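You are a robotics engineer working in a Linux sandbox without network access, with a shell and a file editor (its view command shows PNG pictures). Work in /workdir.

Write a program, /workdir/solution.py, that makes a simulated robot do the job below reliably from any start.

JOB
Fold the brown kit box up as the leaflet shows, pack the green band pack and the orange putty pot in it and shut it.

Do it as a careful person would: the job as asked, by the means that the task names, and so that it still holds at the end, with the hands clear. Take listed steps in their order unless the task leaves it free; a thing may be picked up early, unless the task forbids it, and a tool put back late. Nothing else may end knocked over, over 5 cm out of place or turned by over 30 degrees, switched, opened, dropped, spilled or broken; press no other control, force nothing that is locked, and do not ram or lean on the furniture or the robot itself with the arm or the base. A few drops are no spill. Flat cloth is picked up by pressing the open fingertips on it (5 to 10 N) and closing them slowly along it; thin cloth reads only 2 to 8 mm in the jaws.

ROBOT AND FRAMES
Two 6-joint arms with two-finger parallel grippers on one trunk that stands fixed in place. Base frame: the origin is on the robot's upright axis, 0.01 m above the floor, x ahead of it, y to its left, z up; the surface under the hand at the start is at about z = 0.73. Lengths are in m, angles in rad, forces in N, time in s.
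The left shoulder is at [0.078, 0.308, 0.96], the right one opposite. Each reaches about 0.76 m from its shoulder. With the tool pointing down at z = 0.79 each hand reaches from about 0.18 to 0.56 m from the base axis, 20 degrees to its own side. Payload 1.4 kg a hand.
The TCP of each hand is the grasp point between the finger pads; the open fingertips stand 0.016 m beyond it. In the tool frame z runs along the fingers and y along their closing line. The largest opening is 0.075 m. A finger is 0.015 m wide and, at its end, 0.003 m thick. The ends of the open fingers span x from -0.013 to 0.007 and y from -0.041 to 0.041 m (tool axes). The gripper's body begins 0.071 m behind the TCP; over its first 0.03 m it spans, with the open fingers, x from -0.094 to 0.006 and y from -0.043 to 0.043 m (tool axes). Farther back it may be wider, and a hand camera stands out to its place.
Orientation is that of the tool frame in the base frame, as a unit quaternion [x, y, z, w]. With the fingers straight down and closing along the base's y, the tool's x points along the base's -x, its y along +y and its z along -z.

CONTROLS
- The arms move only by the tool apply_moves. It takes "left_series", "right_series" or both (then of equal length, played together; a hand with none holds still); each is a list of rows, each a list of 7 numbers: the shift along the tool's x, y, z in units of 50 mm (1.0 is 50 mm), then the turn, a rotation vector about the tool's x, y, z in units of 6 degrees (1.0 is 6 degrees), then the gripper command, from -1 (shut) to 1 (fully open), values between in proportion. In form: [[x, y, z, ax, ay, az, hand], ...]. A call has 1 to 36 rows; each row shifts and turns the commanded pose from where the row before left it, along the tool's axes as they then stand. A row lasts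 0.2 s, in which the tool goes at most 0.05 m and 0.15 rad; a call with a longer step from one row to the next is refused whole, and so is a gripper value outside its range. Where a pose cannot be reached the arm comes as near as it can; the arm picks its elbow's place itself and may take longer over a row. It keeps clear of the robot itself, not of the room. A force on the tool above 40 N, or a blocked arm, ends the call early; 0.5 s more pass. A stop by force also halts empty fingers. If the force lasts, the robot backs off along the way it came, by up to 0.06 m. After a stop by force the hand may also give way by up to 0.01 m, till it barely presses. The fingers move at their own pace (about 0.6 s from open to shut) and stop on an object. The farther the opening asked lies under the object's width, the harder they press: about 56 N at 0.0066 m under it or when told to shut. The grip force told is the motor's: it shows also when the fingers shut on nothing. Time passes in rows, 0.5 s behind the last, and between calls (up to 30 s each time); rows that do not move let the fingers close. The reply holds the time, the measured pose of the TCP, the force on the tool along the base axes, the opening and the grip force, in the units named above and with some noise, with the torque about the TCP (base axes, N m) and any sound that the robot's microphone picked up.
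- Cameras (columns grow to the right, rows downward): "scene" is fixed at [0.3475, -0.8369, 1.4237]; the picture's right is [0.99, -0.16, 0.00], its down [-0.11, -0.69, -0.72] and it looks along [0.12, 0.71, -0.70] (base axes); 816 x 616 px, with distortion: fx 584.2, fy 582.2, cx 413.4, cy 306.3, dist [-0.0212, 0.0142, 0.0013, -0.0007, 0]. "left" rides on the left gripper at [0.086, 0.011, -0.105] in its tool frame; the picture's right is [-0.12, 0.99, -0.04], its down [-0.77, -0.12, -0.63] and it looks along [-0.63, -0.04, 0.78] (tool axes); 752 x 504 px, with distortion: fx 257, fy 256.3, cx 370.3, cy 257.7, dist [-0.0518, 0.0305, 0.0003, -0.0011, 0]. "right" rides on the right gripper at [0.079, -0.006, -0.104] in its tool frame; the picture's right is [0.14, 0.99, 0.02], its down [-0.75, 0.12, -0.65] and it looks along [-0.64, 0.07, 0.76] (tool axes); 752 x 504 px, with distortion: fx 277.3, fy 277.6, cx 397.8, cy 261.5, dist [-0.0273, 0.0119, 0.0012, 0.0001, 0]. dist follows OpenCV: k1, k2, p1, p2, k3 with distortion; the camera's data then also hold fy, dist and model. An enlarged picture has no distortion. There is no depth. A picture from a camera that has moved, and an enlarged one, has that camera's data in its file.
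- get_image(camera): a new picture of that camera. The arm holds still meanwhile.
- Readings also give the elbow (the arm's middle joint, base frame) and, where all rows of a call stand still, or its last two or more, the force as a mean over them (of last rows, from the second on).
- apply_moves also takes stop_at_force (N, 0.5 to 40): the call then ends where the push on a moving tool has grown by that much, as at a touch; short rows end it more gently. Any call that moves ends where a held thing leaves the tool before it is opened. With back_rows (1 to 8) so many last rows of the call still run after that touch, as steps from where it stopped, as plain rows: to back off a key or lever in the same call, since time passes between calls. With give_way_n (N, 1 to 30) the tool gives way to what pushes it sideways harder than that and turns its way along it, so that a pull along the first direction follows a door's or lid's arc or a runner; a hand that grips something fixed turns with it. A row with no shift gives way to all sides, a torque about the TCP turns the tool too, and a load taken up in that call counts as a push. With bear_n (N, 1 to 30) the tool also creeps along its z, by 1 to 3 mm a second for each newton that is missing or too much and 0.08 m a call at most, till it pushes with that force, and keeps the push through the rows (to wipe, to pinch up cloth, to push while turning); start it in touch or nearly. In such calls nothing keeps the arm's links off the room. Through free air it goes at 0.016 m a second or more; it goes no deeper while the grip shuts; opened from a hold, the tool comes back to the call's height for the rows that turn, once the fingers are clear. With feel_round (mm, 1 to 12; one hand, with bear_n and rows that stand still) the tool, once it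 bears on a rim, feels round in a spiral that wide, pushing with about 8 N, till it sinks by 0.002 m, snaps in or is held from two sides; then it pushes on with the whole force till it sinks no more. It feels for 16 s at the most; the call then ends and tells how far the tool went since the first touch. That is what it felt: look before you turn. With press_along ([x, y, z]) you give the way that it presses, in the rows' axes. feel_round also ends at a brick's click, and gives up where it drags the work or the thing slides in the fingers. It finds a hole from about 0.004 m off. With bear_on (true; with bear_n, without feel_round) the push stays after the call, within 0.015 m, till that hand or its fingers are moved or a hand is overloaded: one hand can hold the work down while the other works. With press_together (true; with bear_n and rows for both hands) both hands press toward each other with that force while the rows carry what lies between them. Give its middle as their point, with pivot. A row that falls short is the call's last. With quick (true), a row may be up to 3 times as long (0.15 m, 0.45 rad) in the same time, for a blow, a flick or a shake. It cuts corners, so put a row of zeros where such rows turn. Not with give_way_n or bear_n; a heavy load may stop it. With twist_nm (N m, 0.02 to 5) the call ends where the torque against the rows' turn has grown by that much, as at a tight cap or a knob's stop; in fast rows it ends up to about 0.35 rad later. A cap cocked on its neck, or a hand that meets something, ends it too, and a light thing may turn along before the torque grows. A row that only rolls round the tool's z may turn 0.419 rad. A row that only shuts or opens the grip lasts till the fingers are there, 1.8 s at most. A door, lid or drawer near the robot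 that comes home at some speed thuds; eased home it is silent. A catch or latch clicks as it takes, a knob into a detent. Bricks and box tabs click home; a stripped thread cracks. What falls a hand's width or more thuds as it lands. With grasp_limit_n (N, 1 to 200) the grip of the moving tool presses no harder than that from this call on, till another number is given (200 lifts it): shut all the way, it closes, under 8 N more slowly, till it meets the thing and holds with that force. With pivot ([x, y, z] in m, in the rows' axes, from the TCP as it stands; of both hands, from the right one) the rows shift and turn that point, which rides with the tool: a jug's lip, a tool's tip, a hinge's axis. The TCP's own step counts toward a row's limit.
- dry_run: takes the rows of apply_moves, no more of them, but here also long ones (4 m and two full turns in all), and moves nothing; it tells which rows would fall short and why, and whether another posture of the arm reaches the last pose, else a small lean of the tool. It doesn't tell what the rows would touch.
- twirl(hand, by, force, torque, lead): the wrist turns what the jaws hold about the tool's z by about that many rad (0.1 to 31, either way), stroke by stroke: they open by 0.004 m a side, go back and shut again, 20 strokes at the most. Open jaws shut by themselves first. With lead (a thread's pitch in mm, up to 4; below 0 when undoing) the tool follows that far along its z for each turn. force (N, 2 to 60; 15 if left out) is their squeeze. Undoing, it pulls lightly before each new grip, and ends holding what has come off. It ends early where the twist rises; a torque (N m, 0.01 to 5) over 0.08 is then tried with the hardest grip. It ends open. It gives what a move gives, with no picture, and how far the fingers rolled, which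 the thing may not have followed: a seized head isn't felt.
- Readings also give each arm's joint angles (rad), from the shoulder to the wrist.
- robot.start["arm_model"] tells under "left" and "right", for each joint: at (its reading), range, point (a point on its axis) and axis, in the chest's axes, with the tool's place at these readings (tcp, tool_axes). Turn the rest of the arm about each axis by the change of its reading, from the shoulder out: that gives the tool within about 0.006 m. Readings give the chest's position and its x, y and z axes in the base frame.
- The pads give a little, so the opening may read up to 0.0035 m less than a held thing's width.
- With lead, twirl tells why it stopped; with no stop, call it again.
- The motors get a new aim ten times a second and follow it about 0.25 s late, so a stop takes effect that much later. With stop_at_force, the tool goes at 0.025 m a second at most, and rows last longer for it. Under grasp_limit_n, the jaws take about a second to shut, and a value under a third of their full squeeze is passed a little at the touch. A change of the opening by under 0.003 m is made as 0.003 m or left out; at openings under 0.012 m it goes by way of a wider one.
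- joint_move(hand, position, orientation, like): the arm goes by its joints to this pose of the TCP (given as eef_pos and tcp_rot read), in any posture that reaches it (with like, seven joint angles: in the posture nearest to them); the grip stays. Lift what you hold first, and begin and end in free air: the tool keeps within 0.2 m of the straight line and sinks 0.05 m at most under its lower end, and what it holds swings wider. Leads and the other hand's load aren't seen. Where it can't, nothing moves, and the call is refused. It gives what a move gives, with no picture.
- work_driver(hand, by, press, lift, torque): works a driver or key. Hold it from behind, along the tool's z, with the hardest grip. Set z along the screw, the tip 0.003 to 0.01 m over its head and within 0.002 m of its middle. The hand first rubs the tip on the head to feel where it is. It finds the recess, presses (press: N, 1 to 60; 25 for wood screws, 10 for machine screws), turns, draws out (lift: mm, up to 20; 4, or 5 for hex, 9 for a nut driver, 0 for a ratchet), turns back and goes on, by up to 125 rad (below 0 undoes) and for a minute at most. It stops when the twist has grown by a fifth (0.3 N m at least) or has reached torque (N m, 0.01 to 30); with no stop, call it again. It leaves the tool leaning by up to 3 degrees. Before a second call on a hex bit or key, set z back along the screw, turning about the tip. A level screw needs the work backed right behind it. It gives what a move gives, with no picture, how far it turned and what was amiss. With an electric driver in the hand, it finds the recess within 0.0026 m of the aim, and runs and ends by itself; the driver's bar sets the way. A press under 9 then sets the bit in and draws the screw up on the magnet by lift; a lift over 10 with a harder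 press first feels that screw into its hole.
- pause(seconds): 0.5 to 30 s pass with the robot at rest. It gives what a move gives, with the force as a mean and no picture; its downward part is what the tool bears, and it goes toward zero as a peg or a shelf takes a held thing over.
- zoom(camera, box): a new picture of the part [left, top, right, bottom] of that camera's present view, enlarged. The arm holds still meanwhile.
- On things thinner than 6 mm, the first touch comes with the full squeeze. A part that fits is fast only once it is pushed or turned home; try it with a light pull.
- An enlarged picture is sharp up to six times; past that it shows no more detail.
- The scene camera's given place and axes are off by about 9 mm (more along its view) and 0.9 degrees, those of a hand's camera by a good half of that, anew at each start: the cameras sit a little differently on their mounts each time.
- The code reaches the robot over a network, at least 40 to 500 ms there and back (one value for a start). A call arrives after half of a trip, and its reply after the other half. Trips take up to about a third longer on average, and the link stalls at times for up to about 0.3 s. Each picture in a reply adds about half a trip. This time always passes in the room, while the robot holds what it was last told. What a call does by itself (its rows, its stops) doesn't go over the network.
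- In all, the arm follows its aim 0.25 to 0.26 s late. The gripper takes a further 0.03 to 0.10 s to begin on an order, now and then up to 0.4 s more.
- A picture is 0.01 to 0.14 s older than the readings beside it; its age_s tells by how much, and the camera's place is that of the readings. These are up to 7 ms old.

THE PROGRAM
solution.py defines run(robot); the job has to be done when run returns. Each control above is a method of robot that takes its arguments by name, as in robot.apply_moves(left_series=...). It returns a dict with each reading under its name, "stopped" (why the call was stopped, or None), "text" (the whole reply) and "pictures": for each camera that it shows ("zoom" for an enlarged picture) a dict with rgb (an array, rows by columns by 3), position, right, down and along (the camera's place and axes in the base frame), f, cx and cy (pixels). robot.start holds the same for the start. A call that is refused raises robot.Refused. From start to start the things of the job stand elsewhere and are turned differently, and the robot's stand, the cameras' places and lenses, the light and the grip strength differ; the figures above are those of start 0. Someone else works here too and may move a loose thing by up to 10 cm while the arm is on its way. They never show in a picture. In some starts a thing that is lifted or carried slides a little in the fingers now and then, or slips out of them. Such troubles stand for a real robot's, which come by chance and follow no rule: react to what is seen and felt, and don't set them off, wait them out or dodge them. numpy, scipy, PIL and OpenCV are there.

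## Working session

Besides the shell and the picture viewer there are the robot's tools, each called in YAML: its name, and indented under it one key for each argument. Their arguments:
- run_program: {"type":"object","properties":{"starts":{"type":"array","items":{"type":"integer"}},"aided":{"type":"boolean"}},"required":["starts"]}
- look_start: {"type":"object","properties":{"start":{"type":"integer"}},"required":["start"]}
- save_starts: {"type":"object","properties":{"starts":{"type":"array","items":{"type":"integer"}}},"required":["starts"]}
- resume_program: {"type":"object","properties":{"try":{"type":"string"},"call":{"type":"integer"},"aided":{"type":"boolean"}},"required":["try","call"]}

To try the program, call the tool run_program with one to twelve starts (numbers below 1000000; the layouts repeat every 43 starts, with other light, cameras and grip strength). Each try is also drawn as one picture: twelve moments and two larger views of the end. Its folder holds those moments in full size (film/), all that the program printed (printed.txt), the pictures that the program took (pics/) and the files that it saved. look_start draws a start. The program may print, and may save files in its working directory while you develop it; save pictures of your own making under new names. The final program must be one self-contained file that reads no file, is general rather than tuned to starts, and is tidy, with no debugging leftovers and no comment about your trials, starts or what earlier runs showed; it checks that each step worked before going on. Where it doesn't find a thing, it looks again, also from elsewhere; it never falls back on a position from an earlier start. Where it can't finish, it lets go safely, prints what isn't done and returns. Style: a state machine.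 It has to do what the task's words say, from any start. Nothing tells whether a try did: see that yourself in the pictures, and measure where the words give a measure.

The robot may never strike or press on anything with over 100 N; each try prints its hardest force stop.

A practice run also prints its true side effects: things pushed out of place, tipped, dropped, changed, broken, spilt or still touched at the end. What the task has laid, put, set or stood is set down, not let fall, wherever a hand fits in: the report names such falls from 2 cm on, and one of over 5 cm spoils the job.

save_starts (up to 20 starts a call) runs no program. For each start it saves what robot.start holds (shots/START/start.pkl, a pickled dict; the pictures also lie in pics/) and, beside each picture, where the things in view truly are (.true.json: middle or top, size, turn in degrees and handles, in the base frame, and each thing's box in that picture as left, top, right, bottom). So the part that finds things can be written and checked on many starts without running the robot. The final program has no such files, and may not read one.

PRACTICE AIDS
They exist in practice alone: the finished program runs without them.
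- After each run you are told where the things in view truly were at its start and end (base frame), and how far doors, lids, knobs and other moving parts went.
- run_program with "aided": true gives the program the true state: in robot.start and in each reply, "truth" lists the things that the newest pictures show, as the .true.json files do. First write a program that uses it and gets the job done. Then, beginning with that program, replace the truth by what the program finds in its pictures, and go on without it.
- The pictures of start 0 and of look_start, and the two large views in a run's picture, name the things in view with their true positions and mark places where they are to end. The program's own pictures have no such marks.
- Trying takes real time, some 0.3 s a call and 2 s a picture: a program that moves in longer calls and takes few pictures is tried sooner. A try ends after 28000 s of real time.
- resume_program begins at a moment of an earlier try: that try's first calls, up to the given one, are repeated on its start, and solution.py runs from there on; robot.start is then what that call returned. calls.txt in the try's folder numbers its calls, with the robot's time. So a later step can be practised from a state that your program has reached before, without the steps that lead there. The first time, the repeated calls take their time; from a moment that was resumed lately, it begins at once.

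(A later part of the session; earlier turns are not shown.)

```bash
cd /workdir && cat src/e_room.py src/f_rig.py
```

```text
# ----------------------------------------------------------------------------
# Room to move
# ----------------------------------------------------------------------------

DIRECTIONS = np.array([heading(137.5 * i) * np.sqrt(1 - z * z) + z * Z
                       for i, z in enumerate(np.linspace(0.005, 0.995, 90))] + [X, Y, Z])
AMPLE, TIGHT, ARM_CLEARANCE = 20 * MM, -2 * MM, 15 * MM
HOPELESS = -40 * MM
FINGER_PARTS = 6


def extents(parts, directions):
    along = parts.transpose(1, 0, 2).astype(np.float32) @ directions
    return along.min(0), along.max(0)


def distances(these, those):
    """The gaps between two sets of convex pieces that are given by their extents."""
    return np.maximum(these[0][:, None] - those[1], those[0] - these[1][:, None]).max(2)


class Space:
    """What one arm has to keep clear of: the box, and convex pieces with the distances to be kept."""

    def __init__(self, hand, offsets, box, angles, pieces, touching):
        self.hand, self.offsets, self.box, self.angles, self.touching = hand, offsets, box, angles, touching
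        self.directions = np.vstack([DIRECTIONS, box[:3, :2].T]).T.astype(np.float32)
        self.pieces = extents(np.array([piece for piece, _ in pieces]), self.directions)
        self.needs = np.array([np.broadcast_to(need, 2) for _, need in pieces]).T
        self.folded = functools.lru_cache(50)(self.fold)

    def fold(self, changes):
        """The extents of all pieces with the box so folded, and the distances that each arm part keeps."""
        frames = panel_frames({**self.angles, **dict(changes)})
        slabs = np.array([apply(self.box @ frames[name], panel.slab) for name, panel in PANELS.items()])
        fingers = [-1 if name in self.touching or pose[2, 2] > 0.99 > 100 * pose[2, 3] else 5 * MM
                   for name, pose in frames.items()]
        needs = np.c_[[fingers, [4 * MM] * len(PANELS)], self.needs]
        others = len(hand_parts(0.0)) + len(LINK_PARTS) - FINGER_PARTS
        return (np.concatenate([extents(slabs, self.directions), self.pieces], 1),
                np.repeat(needs, (FINGER_PARTS, others), 0))

    def reach(self, pose):
        """The joints for a pose, and their margin to the limits, counted like a distance."""
        joints, margin = solve_joints(self.hand, pose)
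        read = joints + self.offsets
        margin = min(margin, (read - JOINT_LOW).min(), (JOINT_HIGH - read).min())
        return joints, (margin - 0.05) * 0.1

    def room(self, pose, gap, angles=()):
        """The least spare distance of the arm at this pose."""
        joints, margin = self.reach(pose)
        if margin < HOPELESS:
            return margin
        parts = arm_parts(self.hand, pose, round(gap, 3), joints)
        pieces, needs = self.folded(tuple(dict(angles).items()))
        self.last = distances(extents(parts, self.directions), pieces) - needs
        return min(margin, self.last.min(), parts[4:, :, 2].min() - self.box[2, 3] - 6 * MM)

    def sweep(self, corners):
        """The poses along straight lines in joint space."""
        for a, b in zip(corners, corners[1:]):
            count = int(np.abs((b - a) * [3, 3, 2, 1.5, 1.5, 1]).max() / 0.13) + 1
            for share in np.arange(1, count + 1) / count:
                yield forward(self.hand, a + (b - a) * share)

    def route(self, start, goal, gap):
        """Poses that lead through free air from start to goal."""
        def joints(pose):
            return solve_joints(self.hand, pose)[0]

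        ends = joints(start), joints(goal)
        ends_room = [min(self.room(pose, gap), 10 * MM) - 3 * MM for pose in (start, goal)]

        def shortfall(pose):
            return min(10 * MM, *(room + 0.1 * np.linalg.norm(pose[:3, 3] - end[:3, 3])
                                  for room, end in zip(ends_room, (start, goal)))) - self.room(pose, gap)

        def detours():
            yield []
            for height in (0.03, 0.06, 0.1, 0.15):
                over = [joints(shifted(pose, height * Z)) for pose in (start, goal)]
                yield from (over[:1], over[1:], over)
            chance = np.random.default_rng(0)
            for spread in np.linspace(0.1, 0.6, 400):
                share = chance.random()
                yield [end + (PARKED[self.hand] - end) * share * chance.random(6) + chance.normal(0, spread / 2, 6)
                       for end in ends]

        for detour in detours():
            corners = [ends[0], *detour, ends[1]]
            if all(shortfall(pose) <= 0 for pose in self.sweep(corners)):
                return list(self.sweep(corners))[:-1] + [goal]
        raise Trouble("the %s arm finds no free way" % self.hand)


PARKED = {"left": np.array([0.7, -0.05, 0.2, 1.2, 0.0, 0.0]),
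          "right": np.array([-0.7, -0.05, 0.2, 1.2, 0.0, 0.0])}


def worry(room):
    return max(AMPLE - room, 0) ** 2 / AMPLE


class Option:
    """One way to use a hand: a plan that is made from numbers between bounds, and the room that it has.

    The plan's stands are the space, pose, opening and folds at which it needs room, and any command
    that goes beyond the pose.
    """

    def __init__(self, family, shares):
        make, bounds, stands = self.family = family
        self.shares = np.clip(shares, 0, 1)
        self.plan = make(*(low + share * (high - low) for (low, high), share in zip(bounds, self.shares)))
        self.poses, rooms = [], []
        for space, pose, gap, angles, *commands in stands(self.plan):
            rooms += [space.room(pose, gap, angles)] + [space.reach(c)[1] + 4 * MM for c in commands]
            self.poses += [(p, round(gap, 3)) for p in (pose, *commands)]
            if min(rooms) < HOPELESS:
                break
        self.room = min(rooms)
        self.cost = self.plan.cost + 0.7 * worry(self.room) + 0.3 * np.mean([worry(room) for room in rooms])

    @classmethod
    def drawn(cls, family, chance):
        return cls(family, chance.normal(0.5, 0.3, len(family[1])))

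    def varied(self, chance):
        count = len(self.shares)
        change = chance.normal(0, chance.choice([0.03, 0.08, 0.25]), count) * (chance.random(count) < 0.6)
        return Option(self.family, self.shares + change)

    def extents(self):
        parts = np.concatenate([arm_parts(self.plan.hand, *pose) for pose in self.poses])
        return extents(parts, DIRECTIONS.T.astype(np.float32))


class Team:
    """An option for one hand, or one for each hand."""

    def __init__(self, options, pair_cost):
        self.options, self.pair_cost = options, pair_cost
        self.room = min(option.room for option in options)
        self.cost = sum(option.cost for option in options)
        if len(options) == 2:
            apart = distances(*(option.extents for option in options)).min() - ARM_CLEARANCE
            self.room = min(self.room, apart)
            self.cost += worry(apart) + pair_cost(*(option.plan for option in options))

    def improved(self, steps, chance):
        best = self
        for step in range(steps):
            options, index = list(best.options), -1 if step % 3 else 0
            options[index] = options[index].varied(chance)
            if sum(option.cost for option in options) < best.cost:
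                best = min(best, Team(options, self.pair_cost), key=cost_of)
        return best


def cost_of(candidate):
    return candidate.cost


def best_team(firsts, seconds=(), pair_cost=None, seed=0):
    """Searches families of options, for one hand or for two, for the most room at the least cost."""
    chance = np.random.default_rng(seed)

    def draw(families, count, kept):
        options = (sorted((Option.drawn(family, chance) for _ in range(count if family[1] else 1)), key=cost_of)
                   for family in families)
        return [option for drawn in options for option in drawn[:kept] if option.room > HOPELESS]

    teams = [[option] for option in draw(firsts, 14, 3)]
    if seconds:
        teams = [team + [option] for option in draw(seconds, 200, 25) for team in teams
                 if option.plan.hand != team[0].plan.hand]
    teams = [Team(options, pair_cost) for options in teams]
    for kept, steps in ((12, 6), (4, 18), (1, 45)):
        teams = [team.improved(steps * len(team.options), chance) for team in sorted(teams, key=cost_of)[:kept]]
    return teams[0] if teams else None


def roomiest(*search):
    """The plans of the best team that has room."""
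    for seed in range(4):
        team = best_team(*search, seed=seed)
        if team and team.room > TIGHT:
            log('roomiest', round(team.room * 1000, 1), round(team.cost * 1000), *(o.plan for o in team.options))
            return [option.plan for option in team.options]
    log('WHY', team and (round(team.room * 1000, 1), [(round(o.room * 1000), o.plan) for o in team.options]))
    raise Trouble("the hands have no room for the next step")


# ----------------------------------------------------------------------------
# Moving and looking
# ----------------------------------------------------------------------------

OPEN, SHUT = 0.075, 0.0
GUARD = 22
OTHER = {"left": "right", "right": "left"}


class Trouble(Exception):
    """A step did not work."""


class Rig:
    """Drives the robot in true base-frame poses, and keeps the belief up to date."""

    def __init__(self, robot):
        self.robot = robot
        self.reply = robot.start
        self.belief = Belief(robot.start)
        self.scene = View("scene", robot.start["pictures"]["scene"])
        self.command = {hand: self.read(hand) for hand in HANDS}
        self.opening = {hand: self.gap(hand) for hand in HANDS}
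        self.heard = ""
        self.obstacles = {}
        self.hold = None

    def call(self, control, **arguments):
        reply = getattr(self.robot, control)(**arguments)
        if "left_eef_pos" in reply:
            self.reply = reply
            self.heard += reply["text"].lower()
        return reply

    def read(self, hand):
        return frame(Rotation.from_quat(self.reply[hand + "_tcp_rot"]).as_matrix(),
                     self.reply[hand + "_eef_pos"])

    def gap(self, hand):
        return self.reply[hand + "_finger_gap"]

    def pose(self, hand):
        return self.belief.true_pose(hand, self.read(hand))

    def aim(self, hand):
        return self.belief.true_pose(hand, self.command[hand])

    def lag(self, hand):
        """How far the fingertips are from where they are told to be."""
        return apply(self.read(hand), TIP) - apply(self.command[hand], TIP)

    def rows(self, goals, step):
        """Cuts goals into rows: for each hand its read pose and opening."""
        now, rows = {hand: (self.command[hand], self.opening[hand]) for hand in goals[0]}, []
        for goal in goals:
            ends, count = dict(now), 1
            for hand, end in goal.items():
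                pose, opening = now[hand]
                if np.isscalar(end):
                    now[hand] = ends[hand] = pose, end
                    continue
                end, wanted = end if isinstance(end, tuple) else (end, opening)
                ends[hand] = within_reach(hand, self.belief.read_pose(hand, end)), wanted
                way = inverse(pose) @ ends[hand][0]
                turn = np.linalg.norm(rotvec(way[:3, :3])) / min(0.145, 12 * step)
                count = max(count, int(max(np.linalg.norm(way[:3, 3]) / step, turn,
                                           abs(wanted - opening) / step)) + 1)
            rows += [{hand: (blend(pose, ends[hand][0], share), opening + (ends[hand][1] - opening) * share)
                      for hand, (pose, opening) in now.items()} for share in np.arange(1, count + 1) / count]
            now = ends
        return rows

    def move_together(self, goals, step=0.045, **options):
        """Takes the hands through goals; each gives a hand a pose, an opening, or both."""
        rows = self.rows(goals, step)
        for first in range(0, len(rows), 36):
            series = {hand + "_series": [] for hand in goals[0]}
            for row in rows[first:first + 36]:
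                for hand, (pose, opening) in row.items():
                    way = inverse(self.command[hand]) @ pose
                    series[hand + "_series"].append([float(v) for v in (
                        *(way[:3, 3] / 0.05), *(np.degrees(rotvec(way[:3, :3])) / 6),
                        np.clip(2 * opening / OPEN - 1, -1, 1))])
                    self.command[hand], self.opening[hand] = pose, opening
            reply = self.call("apply_moves", **series, **options)
            if reply["stopped"] or "out of reach" in reply["text"]:
                self.command.update({hand: self.read(hand) for hand in goals[0]})
                raise Trouble("a move was cut short")

    def move(self, hand, path, step=0.045, **options):
        self.move_together([{hand: goal} for goal in path], step, **options)

    @property
    def table(self):
        return self.belief.box[2, 3] - HALF_CARD

    def space(self, hand, touching=(), alone=False, box=None):
        """The space for an arm: beside the other one as it stands, or alone."""
        other = OTHER[hand]
        pieces = [(block(*PLATFORM), 10 * MM), *self.obstacles.values()]
        if not alone:
            pieces += [(part, ARM_CLEARANCE) for part in arm_parts(other, self.pose(other), self.gap(other))]
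        offsets = solve_joints(hand, self.read(hand))[0] - solve_joints(hand, self.pose(hand))[0]
        return Space(hand, offsets, self.belief.box if box is None else box, self.belief.angles, pieces, touching)

    def travel(self, hand, goal, gap):
        route = self.space(hand).route(self.aim(hand), goal, gap)
        self.opening[hand] = gap
        self.move(hand, route, grasp_limit_n=200)

    def park(self, hand):
        goal = forward(hand, PARKED[hand])
        if np.abs(self.aim(hand) - goal).max() > 0.02:
            self.travel(hand, goal, self.opening[hand])

    def settle(self, hand, pose, step=0.015):
        """Goes to a pose in free air and makes up for the arm's lag; gives the amount made up."""
        self.move(hand, [pose], step, stop_at_force=GUARD)
        trim = -0.7 * np.clip(self.lag(hand), -4 * MM, 4 * MM)
        self.move(hand, [shifted(pose, trim)], step)
        return trim

    def bearing(self, hand):
        return self.reply[hand + "_ft_force"][2]

    def land(self, hand, pose):
        """Lowers the fingertips at this pose till they touch."""
        trim = self.settle(hand, shifted(pose, 6 * MM * Z)) * [1, 1, 0]
        for depth in np.arange(1, 14, 1.7) * MM:
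            self.move(hand, [shifted(pose, trim - depth * Z)], 0.004)
            if self.bearing(hand) > (6 if self.lag(hand)[2] > 3 * MM else 8):
                self.where(hand)
                return
        raise Trouble("the fingertips met nothing")

    def felt_height(self, hand, tip, height):
        """Takes in that this point of the tool touches at this height in the box's frame."""
        point = apply(self.pose(hand), tip)
        slopes = np.r_[Z, np.cross(point, Z)] @ self.belief.tool_slopes(hand, self.read(hand))
        slopes[self.belief.part["box"]] -= np.r_[Z, np.cross(point - self.belief.box[:3, 3], Z)]
        miss = height - apply(inverse(self.belief.box), point)[2] - 0.07 * MM * self.bearing(hand)
        log('felt', round(miss * 1000, 1))
        if abs(miss) > 7 * MM:
            raise Trouble("the fingertips came down on something else")
        self.belief.measure(slopes, miss, 0.4 * MM)

    def picture(self, name):
        """A hand camera's picture, or the scene camera's enlarged round the box; arms masked."""
        if name == "scene":
            frames = panel_frames(self.belief.angles)
            corners = np.vstack([apply(frames[n], panel.outline) for n, panel in PANELS.items()])
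            camera = self.belief.camera(self.scene)[0]
            pixels = self.scene.pixels(apply(inverse(camera) @ self.belief.box, corners))
            low = np.clip(pixels.min(0) - 35, 0, self.scene.size - 60)
            high = np.clip(pixels.max(0) + 35, 60, self.scene.size)
            reply = self.call("zoom", camera=name, box=[int(v) for v in (*low, *high)])
            view = View(name, reply["pictures"]["zoom"])
        else:
            view = View(name, self.call("get_image", camera=name)["pictures"][name])
        self.mask_robot(view)
        return view

    def mask_robot(self, view):
        parts = [block(*PLATFORM)]
        for hand in HANDS:
            links, own = self.belief.links(hand, self.read(hand)), hand_parts(self.gap(hand))
            parts += [apply(self.pose(hand), p) for p in (own[:-2] if hand == view.name else own)]
            parts += [apply(links[index], p) for index, p in LINK_PARTS]
        to_camera = inverse(self.belief.camera(view)[0])
        view.hide([apply(to_camera, part) for part in parts])

    def look(self, *names):
        views = [self.picture(name) for name in names]
        return fit_box(self.belief, views)
```

```bash
cd /workdir && cat src/g_strokes.py src/h_skills.py
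```

```text
# ----------------------------------------------------------------------------
# Strokes: where a hand is, in the box's frame, at each angle of the panel that it folds
# ----------------------------------------------------------------------------

PLAY = 4 * MM
FINGER = 3 * MM
AJAR = 0.04


class Hold:
    """Shut fingers that press flat card onto the table."""

    touching = ()

    def __init__(self, hand, force, x, y, yaw, lean_x, lean_y):
        rot = spin((-lean_y, lean_x, 0), 1) @ attitude(yaw)
        self.hand, self.force, self.spot, self.tip = hand, force, np.array([x, y, 0]), lowest_tip(rot)
        self.local = tip_pose(self.spot + HALF_CARD * Z, rot, self.tip)
        self.cost = (lean_x ** 2 + lean_y ** 2) / 160 * MM

    def __repr__(self):
        return f"Hold {self.hand} {(self.spot[:2]*1000).round()} lean {np.degrees(-self.local[:2,2]).round()} x {self.local[:2,0]}"

    def hover(self, box):
        return shifted(box @ self.local, 0.03 * Z), SHUT

    def stands(self, box):
        yield box @ self.local, SHUT, (), pressing(self.hand, box @ self.local, -self.force * Z, self.tip)
        yield *self.hover(box), ()


class Peer:
    """An open hand that shows its camera a target from above."""

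    touching = ()

    def __init__(self, hand, target, turn, sway, height, back, lean, higher):
        way = unit((target - SHOULDER[hand]) * [1, 1, 0])
        bearing = np.degrees(np.arctan2(way[1], way[0]))
        rot = spin(way, sway) @ attitude(bearing + turn, bearing + 180, lean)
        self.hand, self.pose = hand, tip_pose(target - way * back + (height + higher) * Z, rot)
        self.cost = (abs(back) + higher) / 10 + lean * 0.1 * MM

    def __repr__(self):
        return "Peer"

    def stands(self, box):
        return [(self.pose, OPEN, ())]


class Stroke:
    """The jaws stand across the hinge of a base panel; the outer finger is the one beyond it."""

    radius = 38 * MM
    pushes = 0.0

    def __init__(self, stages, base, hand, flip, pitch, along):
        self.stages, self.base, self.hand, self.flip, self.along = stages, PANELS[base], hand, flip, along
        across = flip * self.base.outward
        self.upright = spin(self.base.outward, pitch) @ np.array([np.cross(Z, across), across, -Z]).T
        self.cost = pitch ** 2 / 130 * MM + abs(along) * 0.03
        self.text = f"{type(self).__name__} {hand} {base} at{along*1000:.0f} f{flip:.0f} p{pitch:.0f}"

    def __repr__(self):
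        return self.text + f" g{(getattr(self,'gap',0) or 0)*1000:.0f}"

    def attitude(self, lean):
        return spin(self.base.axis, lean) @ self.upright

    def outer_tip(self, gap):
        return lowest_tip(self.upright, self.flip * gap / 2)

    def inner_tip(self, gap):
        return self.outer_tip(-gap)

    def command(self, box, angle, force):
        """The pose and opening under which the working finger pushes with this force."""
        point, rot, gap, way = self.station(angle)
        pose = box @ tip_pose(point + way * [1, 1, 0] * PLAY * min(force, 1), rot, self.tip(gap))
        return pressing(self.hand, pose, box[:3, :3] @ way * force, self.tip(gap)), gap

    def clear(self, box, angle, back, up=0.0):
        """The pose and opening with the working finger drawn back from the card."""
        point, rot, gap, way = self.station(angle)
        return box @ tip_pose(point - unit(way * [1, 1, 0]) * back + up * Z, rot, self.tip(gap)), gap

    def stands(self, box):
        for angle, force in self.stages:
            yield *self.clear(box, angle, 0), self.angles(angle), self.command(box, angle, force)[0]
        for stand in (self.hover(box, 0), self.hover(box)):
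            yield *stand, self.angles(self.stages[0][0])

    def hover(self, box, up=0.035):
        return self.clear(box, self.stages[0][0], 8 * MM, up)

    def progress(self, box, pose, gap, near):
        tip, angles = apply(inverse(box) @ pose, self.tip(gap)), near + np.arange(-40, 41)
        misses = [np.linalg.norm(point + way * [1, 1, 0] * PLAY - tip)
                  for point, _, _, way in map(self.station, angles)]
        return angles[np.argmin(misses)], min(misses)


class Push(Stroke):
    """The outer finger carries the edge of the last of some hinged panels up and over."""

    def __init__(self, stages, hinges, keys, depth, hand, flip, pitch, along, gap, lean=-7):
        super().__init__(stages, hinges[-1], hand, flip, pitch, along)
        self.lean, self.gap, self.hinges, self.depth = lean, gap, hinges, depth
        self.pushes = stages[0][1]
        self.keys, self.touching, self.tip = np.array(keys, float), hinges, self.outer_tip

    def angles(self, angle):
        return {name: np.interp(angle, self.keys.sum(1), key) for name, key in zip(self.hinges, self.keys.T)}

    def station(self, angle):
        pose, rot = panel_frame(self.hinges[-1], self.angles(angle)), self.attitude(self.lean)
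        edge = apply(pose, self.base.spot(self.base.length, self.along, -HALF_CARD))
        depth = np.interp(angle, (60, 90), (min(self.depth, 14 * MM), 14 * MM))
        point = edge - depth * spin(self.base.axis, max(angle, 90 + self.lean)) @ self.base.outward
        return point, rot, self.gap, spin(self.base.axis, max(angle, 90 - angle / 3)) @ Z


class Prise(Push):
    """The outer fingertip presses against the cut edge of flat card and lifts it by friction."""

    def station(self, angle):
        return *super().station(angle)[:3], spin(self.base.axis, 90 + max(angle - 16, -angle / 4)) @ Z


class Tuck(Stroke):
    """The straight edge of the outer finger takes an ear round; it starts low, to spare the side."""

    radius = 42 * MM

    def __init__(self, stages, ear, side_angle, hand, pitch, lean, turn):
        self.name, self.ear, self.side = ear, PANELS[ear], PANELS[ear].parent
        flip = PANELS[self.side].axis @ self.ear.outward
        super().__init__(stages, self.side, hand, flip, flip * pitch, 0.0)
        self.touching, self.tip, self.side_angle = (ear, self.side), self.outer_tip, side_angle
        self.rot = spin(self.base.axis, lean) @ spin(Z, -flip * turn) @ self.upright
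        self.cost += abs(turn) * 0.2 * MM + (lean + 9) * MM
        self.text += f" t{turn:.0f} l{lean:.0f}"

    def angles(self, angle):
        rest = self.side_angle
        return {self.side: np.interp(angle, (0, 15, 60, 100), (rest, 86, 84, rest)), self.name: angle}

    def station(self, angle):
        pose = panel_frame(self.name, self.angles(angle))
        way, outward = pose[:3, 2], pose[:3, :3] @ self.ear.outward
        height = np.interp(angle, (20, 60, 125), (20 * MM, 28 * MM, 18 * MM))
        length = (0.048 - height) / -self.rot[2, 2]
        edge = np.array([(0.007, self.flip * back * (FINGER + 0.2 * up), TIP[2] - up)
                         for up in (length, 0) for back in (0, 1)])
        edge = (edge - self.tip(0)) @ self.rot.T
        spot = apply(pose, self.ear.spot(self.radius, 0, -HALF_CARD) + 20 * MM * self.base.outward)
        point = np.linalg.solve([way, outward, Z], [way @ spot - (edge @ way).max(),
                                                    outward @ (spot - edge[0]), height])
        return point, self.rot, AJAR, way

    def hover(self, box, up=0.06):
        overhang = min(up, 0.035) / np.tan(np.radians(self.side_angle))
        return self.clear(box, self.stages[0][0], 11 * MM + overhang, up)


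class Roll(Push):
    """The inner finger takes the inner wall over and down while the outer one backs the front wall."""

    def __init__(self, stages, keys, hand, flip, pitch, along, lean):
        super().__init__(stages, FRONT, keys, None, hand, flip, pitch, along, None, lean)
        self.tip, self.touching = self.inner_tip, FRONT + ("near front ear", "far front ear")

    def station(self, angle):
        pose = panel_frame("inner", self.angles(angle))
        lean = self.lean * np.interp(angle, (90, 150, 180, 235, 268), (0.5, 1, 1, 0.45, 0))
        across = spin(self.base.axis, lean) @ Y
        point = apply(pose, self.base.spot(32 * MM, self.along, -HALF_CARD))
        point = point + across * np.interp(angle - lean, (150, 200), (FINGER, 0))
        wall = PANELS["front"].hinge[1] + HALF_CARD + np.interp(angle, (90, 150, 185, 250), (50 * MM, 25 * MM, 12 * MM, 2 * MM))
        way = spin(self.base.axis, np.interp(angle, (90, 130, 150), (90, 150, 180))) @ Z * np.interp(angle, (200, 260), (1, 0))
        return point, self.attitude(lean), np.clip((wall - point[1]) / across[1], 13 * MM, OPEN), way


class Grip(Stroke):
    """The jaws hold a wall upright by its faces."""

    def __init__(self, wall, hand, flip, pitch, along):
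        super().__init__((), wall, hand, flip, pitch, along)
        self.touching = (wall,)

    def pose(self, box, out=0.0, up=0.0):
        return box @ tip_pose(self.base.spot(out, self.along, 26 * MM + up), self.upright)

    def hover(self, box, up=0.045):
        return self.pose(box, 6 * MM, up), AJAR

    def stands(self, box):
        return [(*self.hover(box, up), ()) for up in (0, 0.045)]


FRONT = ("front", "rim", "inner")
BACK = ("back", "lid")


# ----------------------------------------------------------------------------
# Handling card
# ----------------------------------------------------------------------------

PITCH = (-38, 38)
SIGNS = (1, -1)
PRISE_FORCE = 9.0
ELASTIC = 11.5


def off_line(stroke, hold):
    """The cost of the turning moment that a stroke's first push has about the holding fingers."""
    return abs((hold.spot - stroke.base.spot(0, stroke.along)) @ stroke.base.axis) * 0.025 * stroke.pushes


class Hands(Rig):
    """The ways in which the robot handles the box."""

    keep = 0.64

    def families(self, kind, given, choices, bounds, boxes=None):
        """The families of plans of a kind: one for each combination of the choices."""
        boxes = [self.belief.box] if boxes is None else boxes

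        @functools.lru_cache
        def spaces(hand, touching):
            return [self.space(hand, touching, True, box) for box in boxes]

        def stands(plan):
            return ((space, *stand) for space in spaces(plan.hand, plan.touching) for stand in plan.stands(space.box))

        return [(functools.partial(kind, *given, *choice), bounds, stands) for choice in itertools.product(*choices)]

    def holds(self, area, force):
        """The ways to hold the box down within an area, given in mm, among them the present hold."""
        area, found = np.array(area) * MM, []
        for hand in HANDS:
            way = area.mean(1) - apply(inverse(self.belief.box), SHOULDER[hand])[:2]
            bearing = np.degrees(np.arctan2(way[1], way[0]))
            lean = -unit(way) * np.interp(np.linalg.norm(way), (0.42, 0.65), (0, 30))
            bounds = [*area, (bearing - 120, bearing + 120), *((mid - 35, mid + 35) for mid in lean)]
            found += self.families(Hold, (hand, force), [], bounds)
        if self.hold and (np.abs(self.hold.spot[:2] - area.mean(1)) < np.ptp(area, axis=1) / 2 + MM).all():
            self.hold.cost, self.hold.force = -5 * MM, force
            found += self.families(lambda: self.hold, (), [], [])
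        return found

    def home_in(self, hand, place):
        """Brings a hand to a place that is given relative to the box, and looks till it is there."""
        for _ in range(3):
            pose, gap = place(self.belief.box)
            self.travel(hand, pose, gap)
            self.look(hand)
            if np.linalg.norm(apply(place(self.belief.box)[0], TIP) - apply(pose, TIP)) < 6 * MM:
                return
        raise Trouble("the hand does not find its place over the box")

    def take_places(self, strokes, area, force):
        """Chooses a stroke, holds the box down for it and brings the other hand over its start."""
        stroke, hold = roomiest(strokes, self.holds(area, force), off_line)
        if hold is not self.hold:
            self.lift_off()
            self.hold_down(hold)
        self.home_in(stroke.hand, stroke.hover)
        return stroke

    def hold_down(self, hold):
        hand = hold.hand
        self.park(OTHER[hand])
        self.home_in(hand, hold.hover)
        self.land(hand, self.belief.box @ hold.local)
        self.felt_height(hand, hold.tip, HALF_CARD)
        self.hold, hold.pose = hold, self.belief.box @ hold.local
        self.move(hand, [self.brace(0 * Z)], 0.01)
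        self.where(hand)
        self.belief.loosen_box(3 * MM, 1)

    def brace(self, push):
        """The holding hand's command against a push that is given in the box's frame."""
        hold = self.hold
        force = -0.7 * self.belief.box[:3, :3] @ (push * [1, 1, 0]) - hold.force * Z
        return pressing(hold.hand, hold.pose, force, hold.tip)

    def lift_off(self):
        if self.hold:
            hand, self.hold = self.hold.hand, None
            self.move(hand, [self.pose(hand), shifted(self.pose(hand), 0.04 * Z)], 0.015)
            self.belief.loosen_box(4 * MM, 1.5)

    def lower(self, stroke):
        """Brings the fingers down beside the card."""
        hand, box = stroke.hand, self.belief.box
        trim = self.settle(hand, stroke.hover(box)[0])
        self.move(hand, [shifted(stroke.hover(box, up)[0], trim) for up in (0.03, 0)], 0.015, stop_at_force=GUARD)
        if self.lag(hand)[2] > 6 * MM:
            raise Trouble("the fingers came down on the card")

    def work(self, stroke, stages, step=0.012):
        """Runs a stroke through these angles and forces, with the holding hand bracing against it."""
        box, rows = self.belief.box, []
        for angle, force in stages:
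            rows.append({stroke.hand: stroke.command(box, angle, force),
                         self.hold.hand: self.brace(stroke.station(angle)[3] * force)})
        self.move_together(rows, step)

    def drive(self, stroke, angle, goal, force):
        """Takes a stroke on to the goal, pushing harder as long as the finger falls behind."""
        hand, most = stroke.hand, 2.5 * force + 1
        for _ in range(int((goal - angle) / 6) + 6):
            aim = min(angle + 16, goal)
            self.work(stroke, [((angle + aim) / 2, force), (aim, force)])
            angle, miss = stroke.progress(self.belief.box, self.pose(hand), self.gap(hand), aim)
            log('drive', round(aim), round(angle), round(force, 1), round(miss * 1000))
            if VERB: ang(self,hand)
            if angle > goal - 3 or miss > 0.4 * stroke.radius:
                break
            force = np.clip(force + 150 * stroke.radius * np.radians(aim - angle), 0, most)
        return angle, force

    def ease_off(self, stroke, angle, force, rest):
        """Lets the crease set, follows the card back to where it rests, and lifts the hand."""
        self.call("pause", seconds=4)
        self.where(stroke.hand);ang(self,stroke.hand)
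        self.work(stroke, [(angle + (rest - angle) * share, min(force, 3) * (1 - share))
                           for share in np.linspace(0.1, 1, 7)], 0.02)
        self.move(stroke.hand, [stroke.clear(self.belief.box, rest, 10 * MM, up) for up in (0, 0.04)], 0.02)
        self.belief.loosen_box(4 * MM, 2)

    def pushes(self, kind, stages, hinges, keys, depth=0.0):
        panel = PANELS[hinges[-1]]
        edge = [(p - panel.hinge) @ panel.axis for p in panel.outline
                if (p - panel.hinge) @ panel.outward > panel.length - MM]
        along = (-0.015, 0.015) if hinges == FRONT else (min(edge) + 18 * MM, max(edge) - 18 * MM)
        return self.families(kind, (stages, hinges, keys, depth), [HANDS, SIGNS], [PITCH, along, (AJAR, OPEN)])

    def prise(self, hinges, keys, spots, force=PRISE_FORCE, peak=42):
        stroke = self.take_places(self.pushes(Prise, [(0, force), (peak, force)], hinges, keys), spots, 24)
        hand, belief = stroke.hand, self.belief
        self.land(hand, stroke.clear(belief.box, 0, 7 * MM)[0])
        tip = stroke.tip(stroke.gap)
        self.felt_height(hand, tip, -HALF_CARD)
        rows, inward = [], -stroke.base.outward
        for back, push in ((7 * MM, 0), (-PLAY, 3), (-PLAY, force + 1)):
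            pose = stroke.clear(belief.box, 0, back)[0]
            rows.append({hand: pressing(hand, pose, belief.box[:3, :3] @ (push * inward - 3.5 * Z), tip),
                         OTHER[hand]: self.brace(push * inward)})
        self.move_together(rows, 0.01)
        self.where(hand)
        self.work(stroke, [(angle, force) for angle in np.linspace(0, peak, 7)[1:]], 0.025)
        self.ease_off(stroke, peak, force, peak * 0.36)
        for name, angle in stroke.angles(peak * 0.36).items():
            belief.expect(name, angle, 6)
        self.look(hand)

    def push(self, hinges, keys, spots, peak, force=7.5):
        belief = self.belief
        start = sum(belief.angles[name] for name in hinges)
        panel = PANELS[hinges[-1]]
        depth = apply(panel_frame(hinges[-1], belief.angles), panel.spot(panel.length))[2] - 2 * MM
        stages = [(start, force), (max(start, 90), 4), (peak, 4)]
        stroke = self.take_places(self.pushes(Push, stages, hinges, keys, depth), spots, 24)
        self.lower(stroke)
        if start < 60:
            self.work(stroke, [(angle, np.interp(angle, (25, 60), (force, force * 0.6)))
                               for angle in np.linspace(start, 60, 8)])
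        self.where(stroke.hand);ang(self,stroke.hand)
        angle, force = self.drive(stroke, max(start, 60), peak, force * 0.45)
        rests = {name: max(value - ELASTIC, 0) * self.keep for name, value in stroke.angles(angle).items()}
        self.ease_off(stroke, angle, force, sum(rests.values()))
        for name, value in rests.items():
            belief.expect(name, value, 8)
        self.look(stroke.hand)

    def tuck(self, ear, spots, peak):
        belief, side = self.belief, PANELS[ear].parent
        start = belief.angles[ear]
        stages = [(start, 1), (max(start, 45), 2), (95, 1.5), (peak, 1.5)]
        strokes = self.families(Tuck, (stages, ear, belief.angles[side]), [HANDS], [(-30, 25), (-9, -2), (-20, 30)])
        stroke = self.take_places(strokes, spots, 18)
        self.lower(stroke)
        self.work(stroke, [(angle, 1.5) for angle in np.linspace(start, 50, 8)], 0.012)
        self.where(stroke.hand);ang(self,stroke.hand)
        angle, force = self.drive(stroke, 50, peak, 1.2)
        rest = (angle - ELASTIC) * self.keep
        self.ease_off(stroke, angle, force, rest)
        belief.expect(ear, rest, 8)
        belief.expect(side, belief.angles[side], 4)
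        self.look(stroke.hand)

    def roll(self, spots):
        belief = self.belief
        now = [belief.angles[name] for name in FRONT]
        keys, start = [now, (80, 40, 15), (84, 66, 30), (86, 76, 50), (88, 85, 75), (90, 90, 90)], sum(now)
        strokes = self.families(Roll, ([(start, 1), (150, 3), (185, 3), (270, 0)], keys), [HANDS, SIGNS],
                                [PITCH, (-0.015, 0.015), (-20, -10)])
        stroke = self.take_places(strokes, spots, 20)
        hand = stroke.hand
        self.lower(stroke)
        self.work(stroke, [(angle, np.interp(angle, (start, 150), (1, 4))) for angle in np.linspace(start, 150, 8)])
        force = 4
        self.where(hand);ang(self,hand)
        for a, b in ((150, 170), (170, 190), (190, 215), (215, 245), (245, 270)):
            self.work(stroke, [(angle, force) for angle in np.linspace(a, b, 5)])
            self.where(hand);ang(self,hand)
        self.move(hand, [SHUT, SHUT], grasp_limit_n=25)
        self.where(hand);ang(self,hand)
        self.move(hand, [0.04, shifted(self.aim(hand), 0.07 * Z)], 0.02, grasp_limit_n=200)
        for name in FRONT:
            belief.expect(name, 90, 3)
        self.look(hand)

    def shift(self, walls, goal):
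        """Slides the box to another place by one of its upright walls."""
        belief = self.belief
        self.lift_off()
        grip, = roomiest(self.families(Grip, (), [walls, HANDS, SIGNS], [PITCH, (-0.04, 0.04)], [belief.box, goal]))
        hand = grip.hand
        self.park(OTHER[hand])
        self.home_in(hand, grip.hover)
        box = belief.box
        self.move(hand, [grip.pose(box, 6 * MM, 0.04), grip.pose(box, 6 * MM), (grip.pose(box), SHUT), SHUT],
                  0.015, grasp_limit_n=30)
        self.where(hand)
        self.move(hand, [grip.pose(blend(box, goal, share), 0, 2 * MM) for share in np.linspace(0, 1, 6)]
                  + [grip.pose(goal), (grip.pose(goal, 6 * MM), AJAR), AJAR, grip.pose(goal, 6 * MM, 0.06)], 0.012)
        belief.expect_box(*goal[:2, 3], np.degrees(rotvec(goal[:3, :3])[2]), 6 * MM, 3)
        self.look(hand, "scene")

    def viewpoint(self, hand, target, turn, sway, height):
        peer, = roomiest(self.families(Peer, (hand, target, turn, sway, height), [], [(-0.05, 0.15), (5, 38), (0, 0.08)]))
        return peer.pose

    def calibrate(self, hand):
        self.park(OTHER[hand])
        views = []
        for spot, turn, sway, height in (((0, 0, 0), 70, 15, 0.16), ((0.04, 0, 0), 0, 0, 0.19),
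                                         ((0.06, 0.04, 0), -70, -15, 0.1)):
            self.travel(hand, self.viewpoint(hand, apply(self.belief.box, spot), turn, sway, height), OPEN)
            views.append(self.picture(hand))
        find_fingertips(self.belief, hand, views)
        for view in views:
            fit_box(self.belief, [view])
```

```bash
cd /workdir && cat exp/harness.py exp/e15.py exp/e16.py fake.py exp/fakehooks.py tmp/sf.py; ./L 036 220
```

```text
import pickle, os, time, traceback, copy, base64
np.set_printoptions(precision=1,suppress=True,linewidth=200)
VERB=1;SHOW=None
_log=open('log.txt','w');_N=[0];_T={}
def log(*a): print(f'#{_N[0]}',*a,file=_log,flush=True)
_NAMES={'right side':'near','left side':'far','back wall':'back','front wall':'front','wall top':'rim','inner wall':'inner','lid':'lid','lid flap':'flap','right lid wing':'near wing','left lid wing':'far wing','right back ear':'near back ear','left back ear':'far back ear','right front ear':'near front ear','left front ear':'far front ear','brown kit box':'B'}
def _short(n): return ''.join(w[0] for w in n.split()) if ' ' in n else n
_S={}
def _new(n,v):
    if abs(_S.get(n,0)-v)>2: _S[n]=v;return True
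def _truth(r):
    T={}
    for t in r.get('truth') or []:
        n=t['name'].replace('brown kit box ','');T[_NAMES.get(n,n)]=t
    return T
_call=Rig.call
def call(self,control,**a):
    r=_call(self,control,**a);_N[0]+=1
    if control in('get_image','zoom'): _T.update(_truth(r))
    elif control!='dry_run':
        ex=[l for l in r['text'].split('\n') if not l.startswith(('left_','right_','time_s','chest','left joints','right joints'))]
        if ex or r['stopped']: log('TEXT',r['stopped'],ex)
    return r
Rig.call=call
def where(self,*hands):
    if not VERB or self.opening[hands[0]]==0 and self.gap(hands[0])<.001: return
    Bi=inverse(self.belief.box)
    for h in hands: log(f't{self.reply["time_s"]}',h,'tip',apply(Bi@self.pose(h),TIP)*1000,'lag',Bi[:3,:3]@self.lag(h)*1000,'F',Bi[:3,:3]@self.reply[h+'_ft_force'],'gap',round(self.gap(h)*1000,1),self.reply[h+'_gripper_force'],'tilt',np.degrees((Bi@self.pose(h))[:2,2]*-1))
Rig.where=where
def _vget(self):
    d={k:v for k,v in self.__dict__.items() if k not in('smooth','debug','rgb','hidden')}
    d['jpg']=cv2.imencode('.jpg',self.rgb,[cv2.IMWRITE_JPEG_QUALITY,96,cv2.IMWRITE_JPEG_SAMPLING_FACTOR,cv2.IMWRITE_JPEG_SAMPLING_FACTOR_444])[1];d['hid']=cv2.imencode('.png',self.hidden)[1];return d
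def _vset(d):
    v=View.__new__(View);d=dict(d);v.rgb=cv2.imdecode(d.pop('jpg'),1);v.hidden=cv2.imdecode(d.pop('hid'),0);v.__dict__.update(d);v.smooth=cv2.GaussianBlur(v.rgb.astype(np.float32),(0,0),0.8)+8;return v
_fit=fit_box
def fit_box(belief,views,*a,**k):
    pickle.dump(dict(belief=copy.deepcopy(belief.__dict__),views=[_vget(v) for v in views],truth=dict(_T),a=a,k=k),open(f'fit{_N[0]:03d}.pkl','wb'))
    out=_fit(belief,views,*a,**k);A=belief.angles
    s=' '.join(f"{_short(n)}={A[n]:.0f}"+(f"~{belief.doubt(n):.0f}" if belief.doubt(n)>2 else '')+(f"/{_T[n]['now']:.0f}" if n in _T else '') for n in HINGES if _new(n,_T.get(n,{}).get('now',A[n])) or n in _T and abs(A[n]-_T[n]['now'])>3)
    b=_T.get('B')
    log('fit',' '.join(f'{v.name[0]}{m:.0f}/{t:.0f}' for v,(m,t) in zip(views,out)),'box',(belief.box[:3,3]*1000).round(0),f'{belief.yaw:.1f}',*(['d',((belief.box[:3,3]-b['centre'])*1000).round(0),round((belief.yaw-b['yaw'])%360-180),f"tilt{b['tilt']}" if b['tilt'] else ''] if b else []),s)
    _T.clear()
    return out
class _P(pickle.Pickler):
    def persistent_id(s,o):
        if o is _ROBOT[0]: return ('robot',)
        if isinstance(o,View): return ('view',_vget(o))
        if isinstance(o,type) and globals().get(o.__name__) is o and o.__module__==__name__: return ('cls',o.__name__)
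class _U(pickle.Unpickler):
    def persistent_load(s,p): return _ROBOT[0] if p[0]=='robot' else _vset(p[1]) if p[0]=='view' else globals()[p[1]]
_ROBOT=[None]
def save(obj,tag=''):
    with open(f'ck{_N[0]:03d}.pkl','wb') as f: _P(f).dump((obj,_N[0]))
    log('CHECKPOINT',tag)
def restore(robot,path):
    _ROBOT[0]=robot;obj,_N[0]=_U(open('/workdir/runs/'+path,'rb')).load();return obj
def peek(rig,*names):
    """a fit that starts from the true angles"""
    views=[rig.picture(n) for n in names or ['scene']]
    for n in HINGES:
        if n in _T and abs(_T[n]['now']-rig.belief.angles[n])>1: rig.belief.expect(n,_T[n]['now'],1)
    rig.belief.loosen_box(.004,1.5);fit_box(rig.belief,views)
def run(robot):
    _ROBOT[0]=robot
    try: main(robot)
    except Exception: log(traceback.format_exc())
def ang(g,*cams):
    for c in cams: g.call('get_image',camera=c)
    s=' '.join(f"{_short(n)}={_T[n]['now']:.1f}" for n in HINGES if n in _T and _new(n,_T[n]['now']));_T.clear();log(f't{g.reply["time_s"]}',s)
YI=[.103,.11,.12,.222,.085,.21,.125,.195,.14,.12,.125,.153,.175,.14,.085,.195,.13,.16,.18,.17]
CEN=[[0.387, -0.178], [0.369, -0.184], [0.436, -0.22], [0.425, -0.093], [0.43, -0.198], [0.433, -0.054], [0.45, -0.13], [0.295, -0.149], [0.279, -0.178], [0.403, -0.193], [0.431, -0.194], [0.347, -0.08], [0.48, -0.078], [0.397, -0.136], [0.313, -0.18], [0.433, -0.085], [0.294, -0.101], [0.291, -0.082], [0.348, -0.077], [0.326, -0.054]]
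def seed(robot):
    g=Hands(robot);T=_truth(robot.start);t=T['B'];b=g.belief
    b.expect_box(*t['centre'][:2],t['yaw']%360-180,.01,2);b.mean[2]=.74
    fit_box(b,[g.picture('scene')])
    fy=apply(b.box,[[.085,.19,0],[-.085,.19,0]])[:,1].max();by=apply(b.box,[0,-.333,0])[1]
    g.yi=fy=YI[int(np.argmin([np.hypot(*(np.array(c)-t['centre'][:2])) for c in CEN]))]
    g.obstacles['left']=(block((0,1),(fy+.005,1),(0,g.table+.125)),(-.02,0));g.obstacles['right']=(block((.2,1),(-1,by),(0,g.table+.13)),(-.02,0))
    for h in HANDS: g.calibrate(h)
    return g
Rig.look=peek
Rig.hold=None
FLOOR=((-65,65),(-65,65))
KEYS=[(0,0,0),(5,20,15),(10,42,20),(30,43,20),(65,44,20),(90,50,22)]
def steps(g):
    S=[]
    for s in('far','near'):
        S+=[lambda s=s:g.prise((s,),[(0,),(180,)],FLOOR),lambda s=s:g.push((s,),[(0,),(180,)],FLOOR,142)]
    S.append(lambda:g.shift(['near','far'],frame(spin(Z,12),(.385,g.yi-.25,g.belief.box[2,3]))))
    wide=((-76,76),(-200,170))
    for e in('far back ear','near back ear','far front ear','near front ear'): S.append(lambda e=e:g.tuck(e,wide,124))
    sp=((-65,65),(-65,0))
    S+=[lambda:g.prise(FRONT,KEYS,sp,8,70),lambda:g.push(FRONT,KEYS,sp,140,6),lambda:g.roll(sp)]
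    return S
def main(robot):
    g=seed(robot) if 'FAKE' in globals() or not CK else restore(robot,CK)
    for i,f in list(enumerate(steps(g)))[getattr(g,'step',0):]:
        globals()['VERB']=i>8
        f();g.step=i+1;save(g,g.step)
def main(robot):
    g=restore(robot,CK);g.park('left');h='right'
    def shot(tag):
        b0=copy.deepcopy(g.belief);v=g.picture(h);T=dict(_T);b=g.belief
        for k,s in zip(range(6),(.012,.012,.006,.03,.03,.03)): b.forget(k,b.mean[k],s)
        (m,t),=_fit(b,[v],10);rel=inverse(b.box)@b.camera(v)[0];g.belief=b0
        true=b0.box@rel@inverse(b0.mount[h]@twist(b0.values(h)));p=g.pose(h)
        log(tag,round(m/t,2),'q',np.degrees(solve_joints(h,g.read(h))[0]).round(0),'d',(apply(true,TIP)-apply(p,TIP))*1000,np.degrees(rotvec(true[:3,:3]@p[:3,:3].T)),'lag',g.lag(h)*1000,'M',np.array(g.reply[h+'_torque'])*10)
    P=lambda r,yaw,z=.07,lean=0:tip_pose(SHOULDER[h]*[1,1,0]+heading(25)*r+(g.table+z)*Z,attitude(yaw,205,lean))
    for yaw in(-75,25):
        g.travel(h,P(.3,yaw),.02)
        for r in(.3,.36,.42,.46,.48,.42,.36): g.move(h,[P(r-.04*(yaw>0),yaw)]);shot(f'y{yaw} r{r}')
    for lean in(10,20,10,0,-10,-20,-10,0): g.move(h,[P(.33,25,.07,lean)]);shot(f'lean{lean}')
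"""offline kinematic stand-in: python3 fake.py starts... (uses solution.py); no physics, no vision"""
import os;os.environ["OMP_NUM_THREADS"]=os.environ["OPENBLAS_NUM_THREADS"]="1"
import sys,pickle,glob,json,os,time
import numpy as np
from scipy.spatial.transform import Rotation as Ro
def load(s):
    os.makedirs(f'/workdir/tmp/fake{s}',exist_ok=True);os.chdir(f'/workdir/tmp/fake{s}')
    G={'__name__':'sol'};exec(compile(open('/workdir/solution.py').read(),'/workdir/solution.py','exec'),G)
    st=pickle.load(open(f'/workdir/shots/{s}/start.pkl','rb'));T={}
    for f in glob.glob(f'/workdir/shots/{s}/pics/*.true.json'):
        d=json.load(open(f))
        for t in (d if isinstance(d,list) else d.get('things',d)): T[t['name']]=t
    st['truth']=list(T.values())
    class R:
        start=st;Refused=ValueError
        def __init__(s): s.r={k:v for k,v in st.items() if k!='truth'};s.r['text']='';s.r['stopped']=None;s.r['pictures']=dict(st['pictures'],zoom=st['pictures']['scene'])
        def apply_moves(s,**a):
            s.r=dict(s.r)
            for h in('left','right'):
                rows=a.get(h+'_series',[])
                for row in rows:
                    assert np.linalg.norm(row[:3])<=1.001 and np.linalg.norm(row[3:6])*6<=8.6,row
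                    q=Ro.from_quat(s.r[h+'_tcp_rot']);s.r[h+'_eef_pos']=s.r[h+'_eef_pos']+q.apply(row[:3])*.05
                    s.r[h+'_tcp_rot']=(q*Ro.from_rotvec(np.radians(row[3:6])*6)).as_quat();s.r[h+'_finger_gap']=(row[6]+1)/2*.075
                    if G['solve_joints'](h,G['frame'](Ro.from_quat(s.r[h+'_tcp_rot']).as_matrix(),s.r[h+'_eef_pos']))[1]<-.02: G['log']('FAKE SHORT',h,G['solve_joints'](h,G['frame'](Ro.from_quat(s.r[h+'_tcp_rot']).as_matrix(),s.r[h+'_eef_pos'])))
                if rows: n=len(rows)
            s.r['time_s']=round(s.r['time_s']+n*.2+1,1);return s.r
        def get_image(s,**a): return s.r
        zoom=pause=get_image
    G['fit_box']=lambda b,v,*a,**k:[(100,100)]*len(v);G['find_fingertips']=lambda *a:True;G['save']=lambda *a:0
    Rig=G['Rig'];Rig.picture=lambda s,n:s.scene
    Rig.land=lambda s,h,p,*a,**k:s.move(h,[p]);Rig.felt_height=lambda *a:0
    G['FAKE']=True
    if os.path.exists('/workdir/exp/fakehooks.py'): exec(compile(open('/workdir/exp/fakehooks.py').read(),'/workdir/exp/fakehooks.py','exec'),G)
    return G,R()
def one(s):
    G,r=load(s);t=time.time();G['run'](r);G['_log'].close()
    L=open('log.txt').read().split('\n')
    rooms=[l.split()[2:4] for l in L if ' roomiest ' in l]
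    out=f"{s} cpu{time.time()-t:.0f} t{r.r['time_s']:.0f} n{G['_N'][0]} short{sum('FAKE SHORT' in l for l in L)} "+' '.join(f'{float(x):.0f}/{c}' for x,c in rooms[6:])
    if any('Traceback' in l for l in L): out+='\n   '+' > '.join(l.split(', ')[-1][3:]+':'+l.split(', ')[-2][5:] for l in L if l.startswith('  File'))+' '+[l for l in L if l.strip()][-1]
    return out+"".join("\n   "+l for l in L if " WHY " in l)
if __name__=='__main__':
    from multiprocessing import Pool
    for o in Pool(2).imap(one,[int(a) for a in sys.argv[1:]] or range(20)): print(o,flush=True)
_gap=Rig.gap
Rig.gap=lambda s,h:max(_gap(s,h),.002)
import sys;sys.path.insert(0,'/workdir')
from dev import *
ims=[]
for a in sys.argv[1:]:
    r,n=a.split(':');b,V,d=loadfit(glob.glob(f'/workdir/runs/{r}*/fit{int(n):03d}.pkl')[0])
    print(a,b.box[:3,3]*1000,np.sqrt(np.diag(b.cov)[:6])*1000,fit_box(b,V),b.box[:3,3]*1000)
    ims+=[dbg(v) for v in V]
tile(ims,2,750)
/workdir/runs/036_start0
#220 drive 124 123 1.0 2 near=76.1 nfe=133.4
#225 fit r72/94 box [387 -149 733] 11.3 d [-13 -0 1] -1 nfe=77/77
#225 CHECKPOINT 9
#225 roomiest 17.2 1 Prise left inner at-15 f1 p1 g53 Hold right [-16 -14] lean [-7 -1] x [-0.9 0.4]
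#229 fit r110/116 box [387 -152 734] 11.8 d [-13 -3 2] 0 
#238 fit l121/128 box [386 -148 734] 11.9 d [-14 1 2] 0 
#244 t449.1 left tip [-17.2 170.8 0.7] lag [0.1 1 5.1] F [1.1 -0.2 9.3] gap 52.1 0.1 tilt [1.2 6.8]
#245 t451.6 left tip [-15.4 158.2 2.5] lag [-17.2 55 -15.1] F [-4.2 17.2 3.6] gap 53.2 6.9 tilt [1.1 7.6]
#247 t458.3 left tip [-5 101.8 59.6] lag [-0.2 3.3 1.5] F [-2.5 4.3 0.9] gap 52.1 0.1 tilt [-1.5 13.1] rim=13.5 inner=4.3
#251 fit l113/123 box [384 -146 734] 11.7 d [-16 3 2] 0 
#251 CHECKPOINT 10
#251 roomiest 10.4 12 Push left inner at-2 f1 p-9 g47 Hold right [-1 -65] lean [-24 -12] x [-0.9 0]
#255 fit r107/126 box [386 -152 735] 12.3 d [-14 -3 3] 0 
#257 fit r109/125 box [385 -153 735] 11.9 d [-15 -4 3] 0 
#264 fit l109/134 box [385 -149 735] 11.6 d [-15 -0 3] 0 
#268 t499.2 left tip [7.7 130.3 46] lag [-2.7 18.7 -5] F [-2.8 7.5 2.1] gap 47.5 1.6 tilt [-9.9 8.4] front=4.2 rim=43.2 inner=20.8
#270 drive 76 80 2.7 4 front=13.7 rim=49.4 | 96 101 2.3 4 front=34.0 inner=18.7 | 117 119 1.8 4 front=53.9 rim=45.7 inner=16.4 | 135 137 1.6 5 front=69.9 near=73.7 nfe=82.7 ffe=83.0 | 140 141 1.4 5 front=73.3
#280 t511.4 left tip [8 39.6 87.2] lag [2.4 3.4 3.3] F [-2.3 9.2 1.6] gap 47.1 0.9 tilt [-10 7.8] 
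#284 fit l115/123 box [385 -150 735] 11.7 d [-15 -0 3] 0 front=40/40 rim=25/25 inner=8/8 nfe=77/77 ffe=82/81
#284 CHECKPOINT 11
#284 roomiest 10.3 -1 Roll left inner at-1 f1 p-1 g0 Hold right [-1 -65] lean [-24 -12] x [-0.9 0]
#286 fit l136/137 box [384 -152 735] 11.4 d [-16 -2 3] -1 
#290 t527.1 left tip [6.4 88.4 67.9] lag [3.3 -5.2 6.4] F [1.2 2.2 6.3] gap 47.9 0.4 tilt [-2.4 13.1] front=76.0 rim=50.9 inner=18.6 nfe=85.6 ffe=85.0
#292 t529.1 left tip [6.6 74.3 59.8] lag [3.5 -11.7 9.8] F [-2 4.4 7] gap 50.9 0.7 tilt [-2.3 14.9] front=88.1 nfe=105.5 ffe=104.4
#294 t531.0 left tip [6.2 65.4 53.4] lag [3 -15.2 14.3] F [-1.6 6 12.7] gap 48.3 0.6 tilt [-1.7 14.8] front=94.4 inner=21.1 near=78.5 nfe=116.8 far=79.0 ffe=115.6
#296 t533.0 left tip [5.2 60.5 50.7] lag [1.8 -16.1 21.4] F [1.6 8.8 22.5] gap 39.1 0.1 tilt [-0.8 12.9] rim=48.4 inner=31.8
#298 t535.5 left tip [3.5 64.7 46] lag [0.4 -10.2 23.3] F [3.6 7.5 27] gap 29.3 27.9 tilt [0.5 8] rim=35.4 inner=54.0 near=80.8
#300 t537.5 left tip [3.5 65.5 45.1] lag [0.9 -14.1 25] F [6.4 2.9 28.6] gap 27.7 45.9 tilt [0.2 4.9] rim=28.9 inner=63.7 far=81.5
#302 t543.6 left tip [3.7 68.3 43.5] lag [1.1 -11.4 23.2] F [1.5 4.2 28.7] gap 25.1 20.6 tilt [-0.2 3.7] rim=33.0 near=83.5
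#305 fit l83/88 box [385 -153 735] 11.3 d [-14 -3 3] -1 front=71/70 inner=38/38 near=80/79 nfe=85/85 far=78/79 ffe=85/85
#305 CHECKPOINT 12
```

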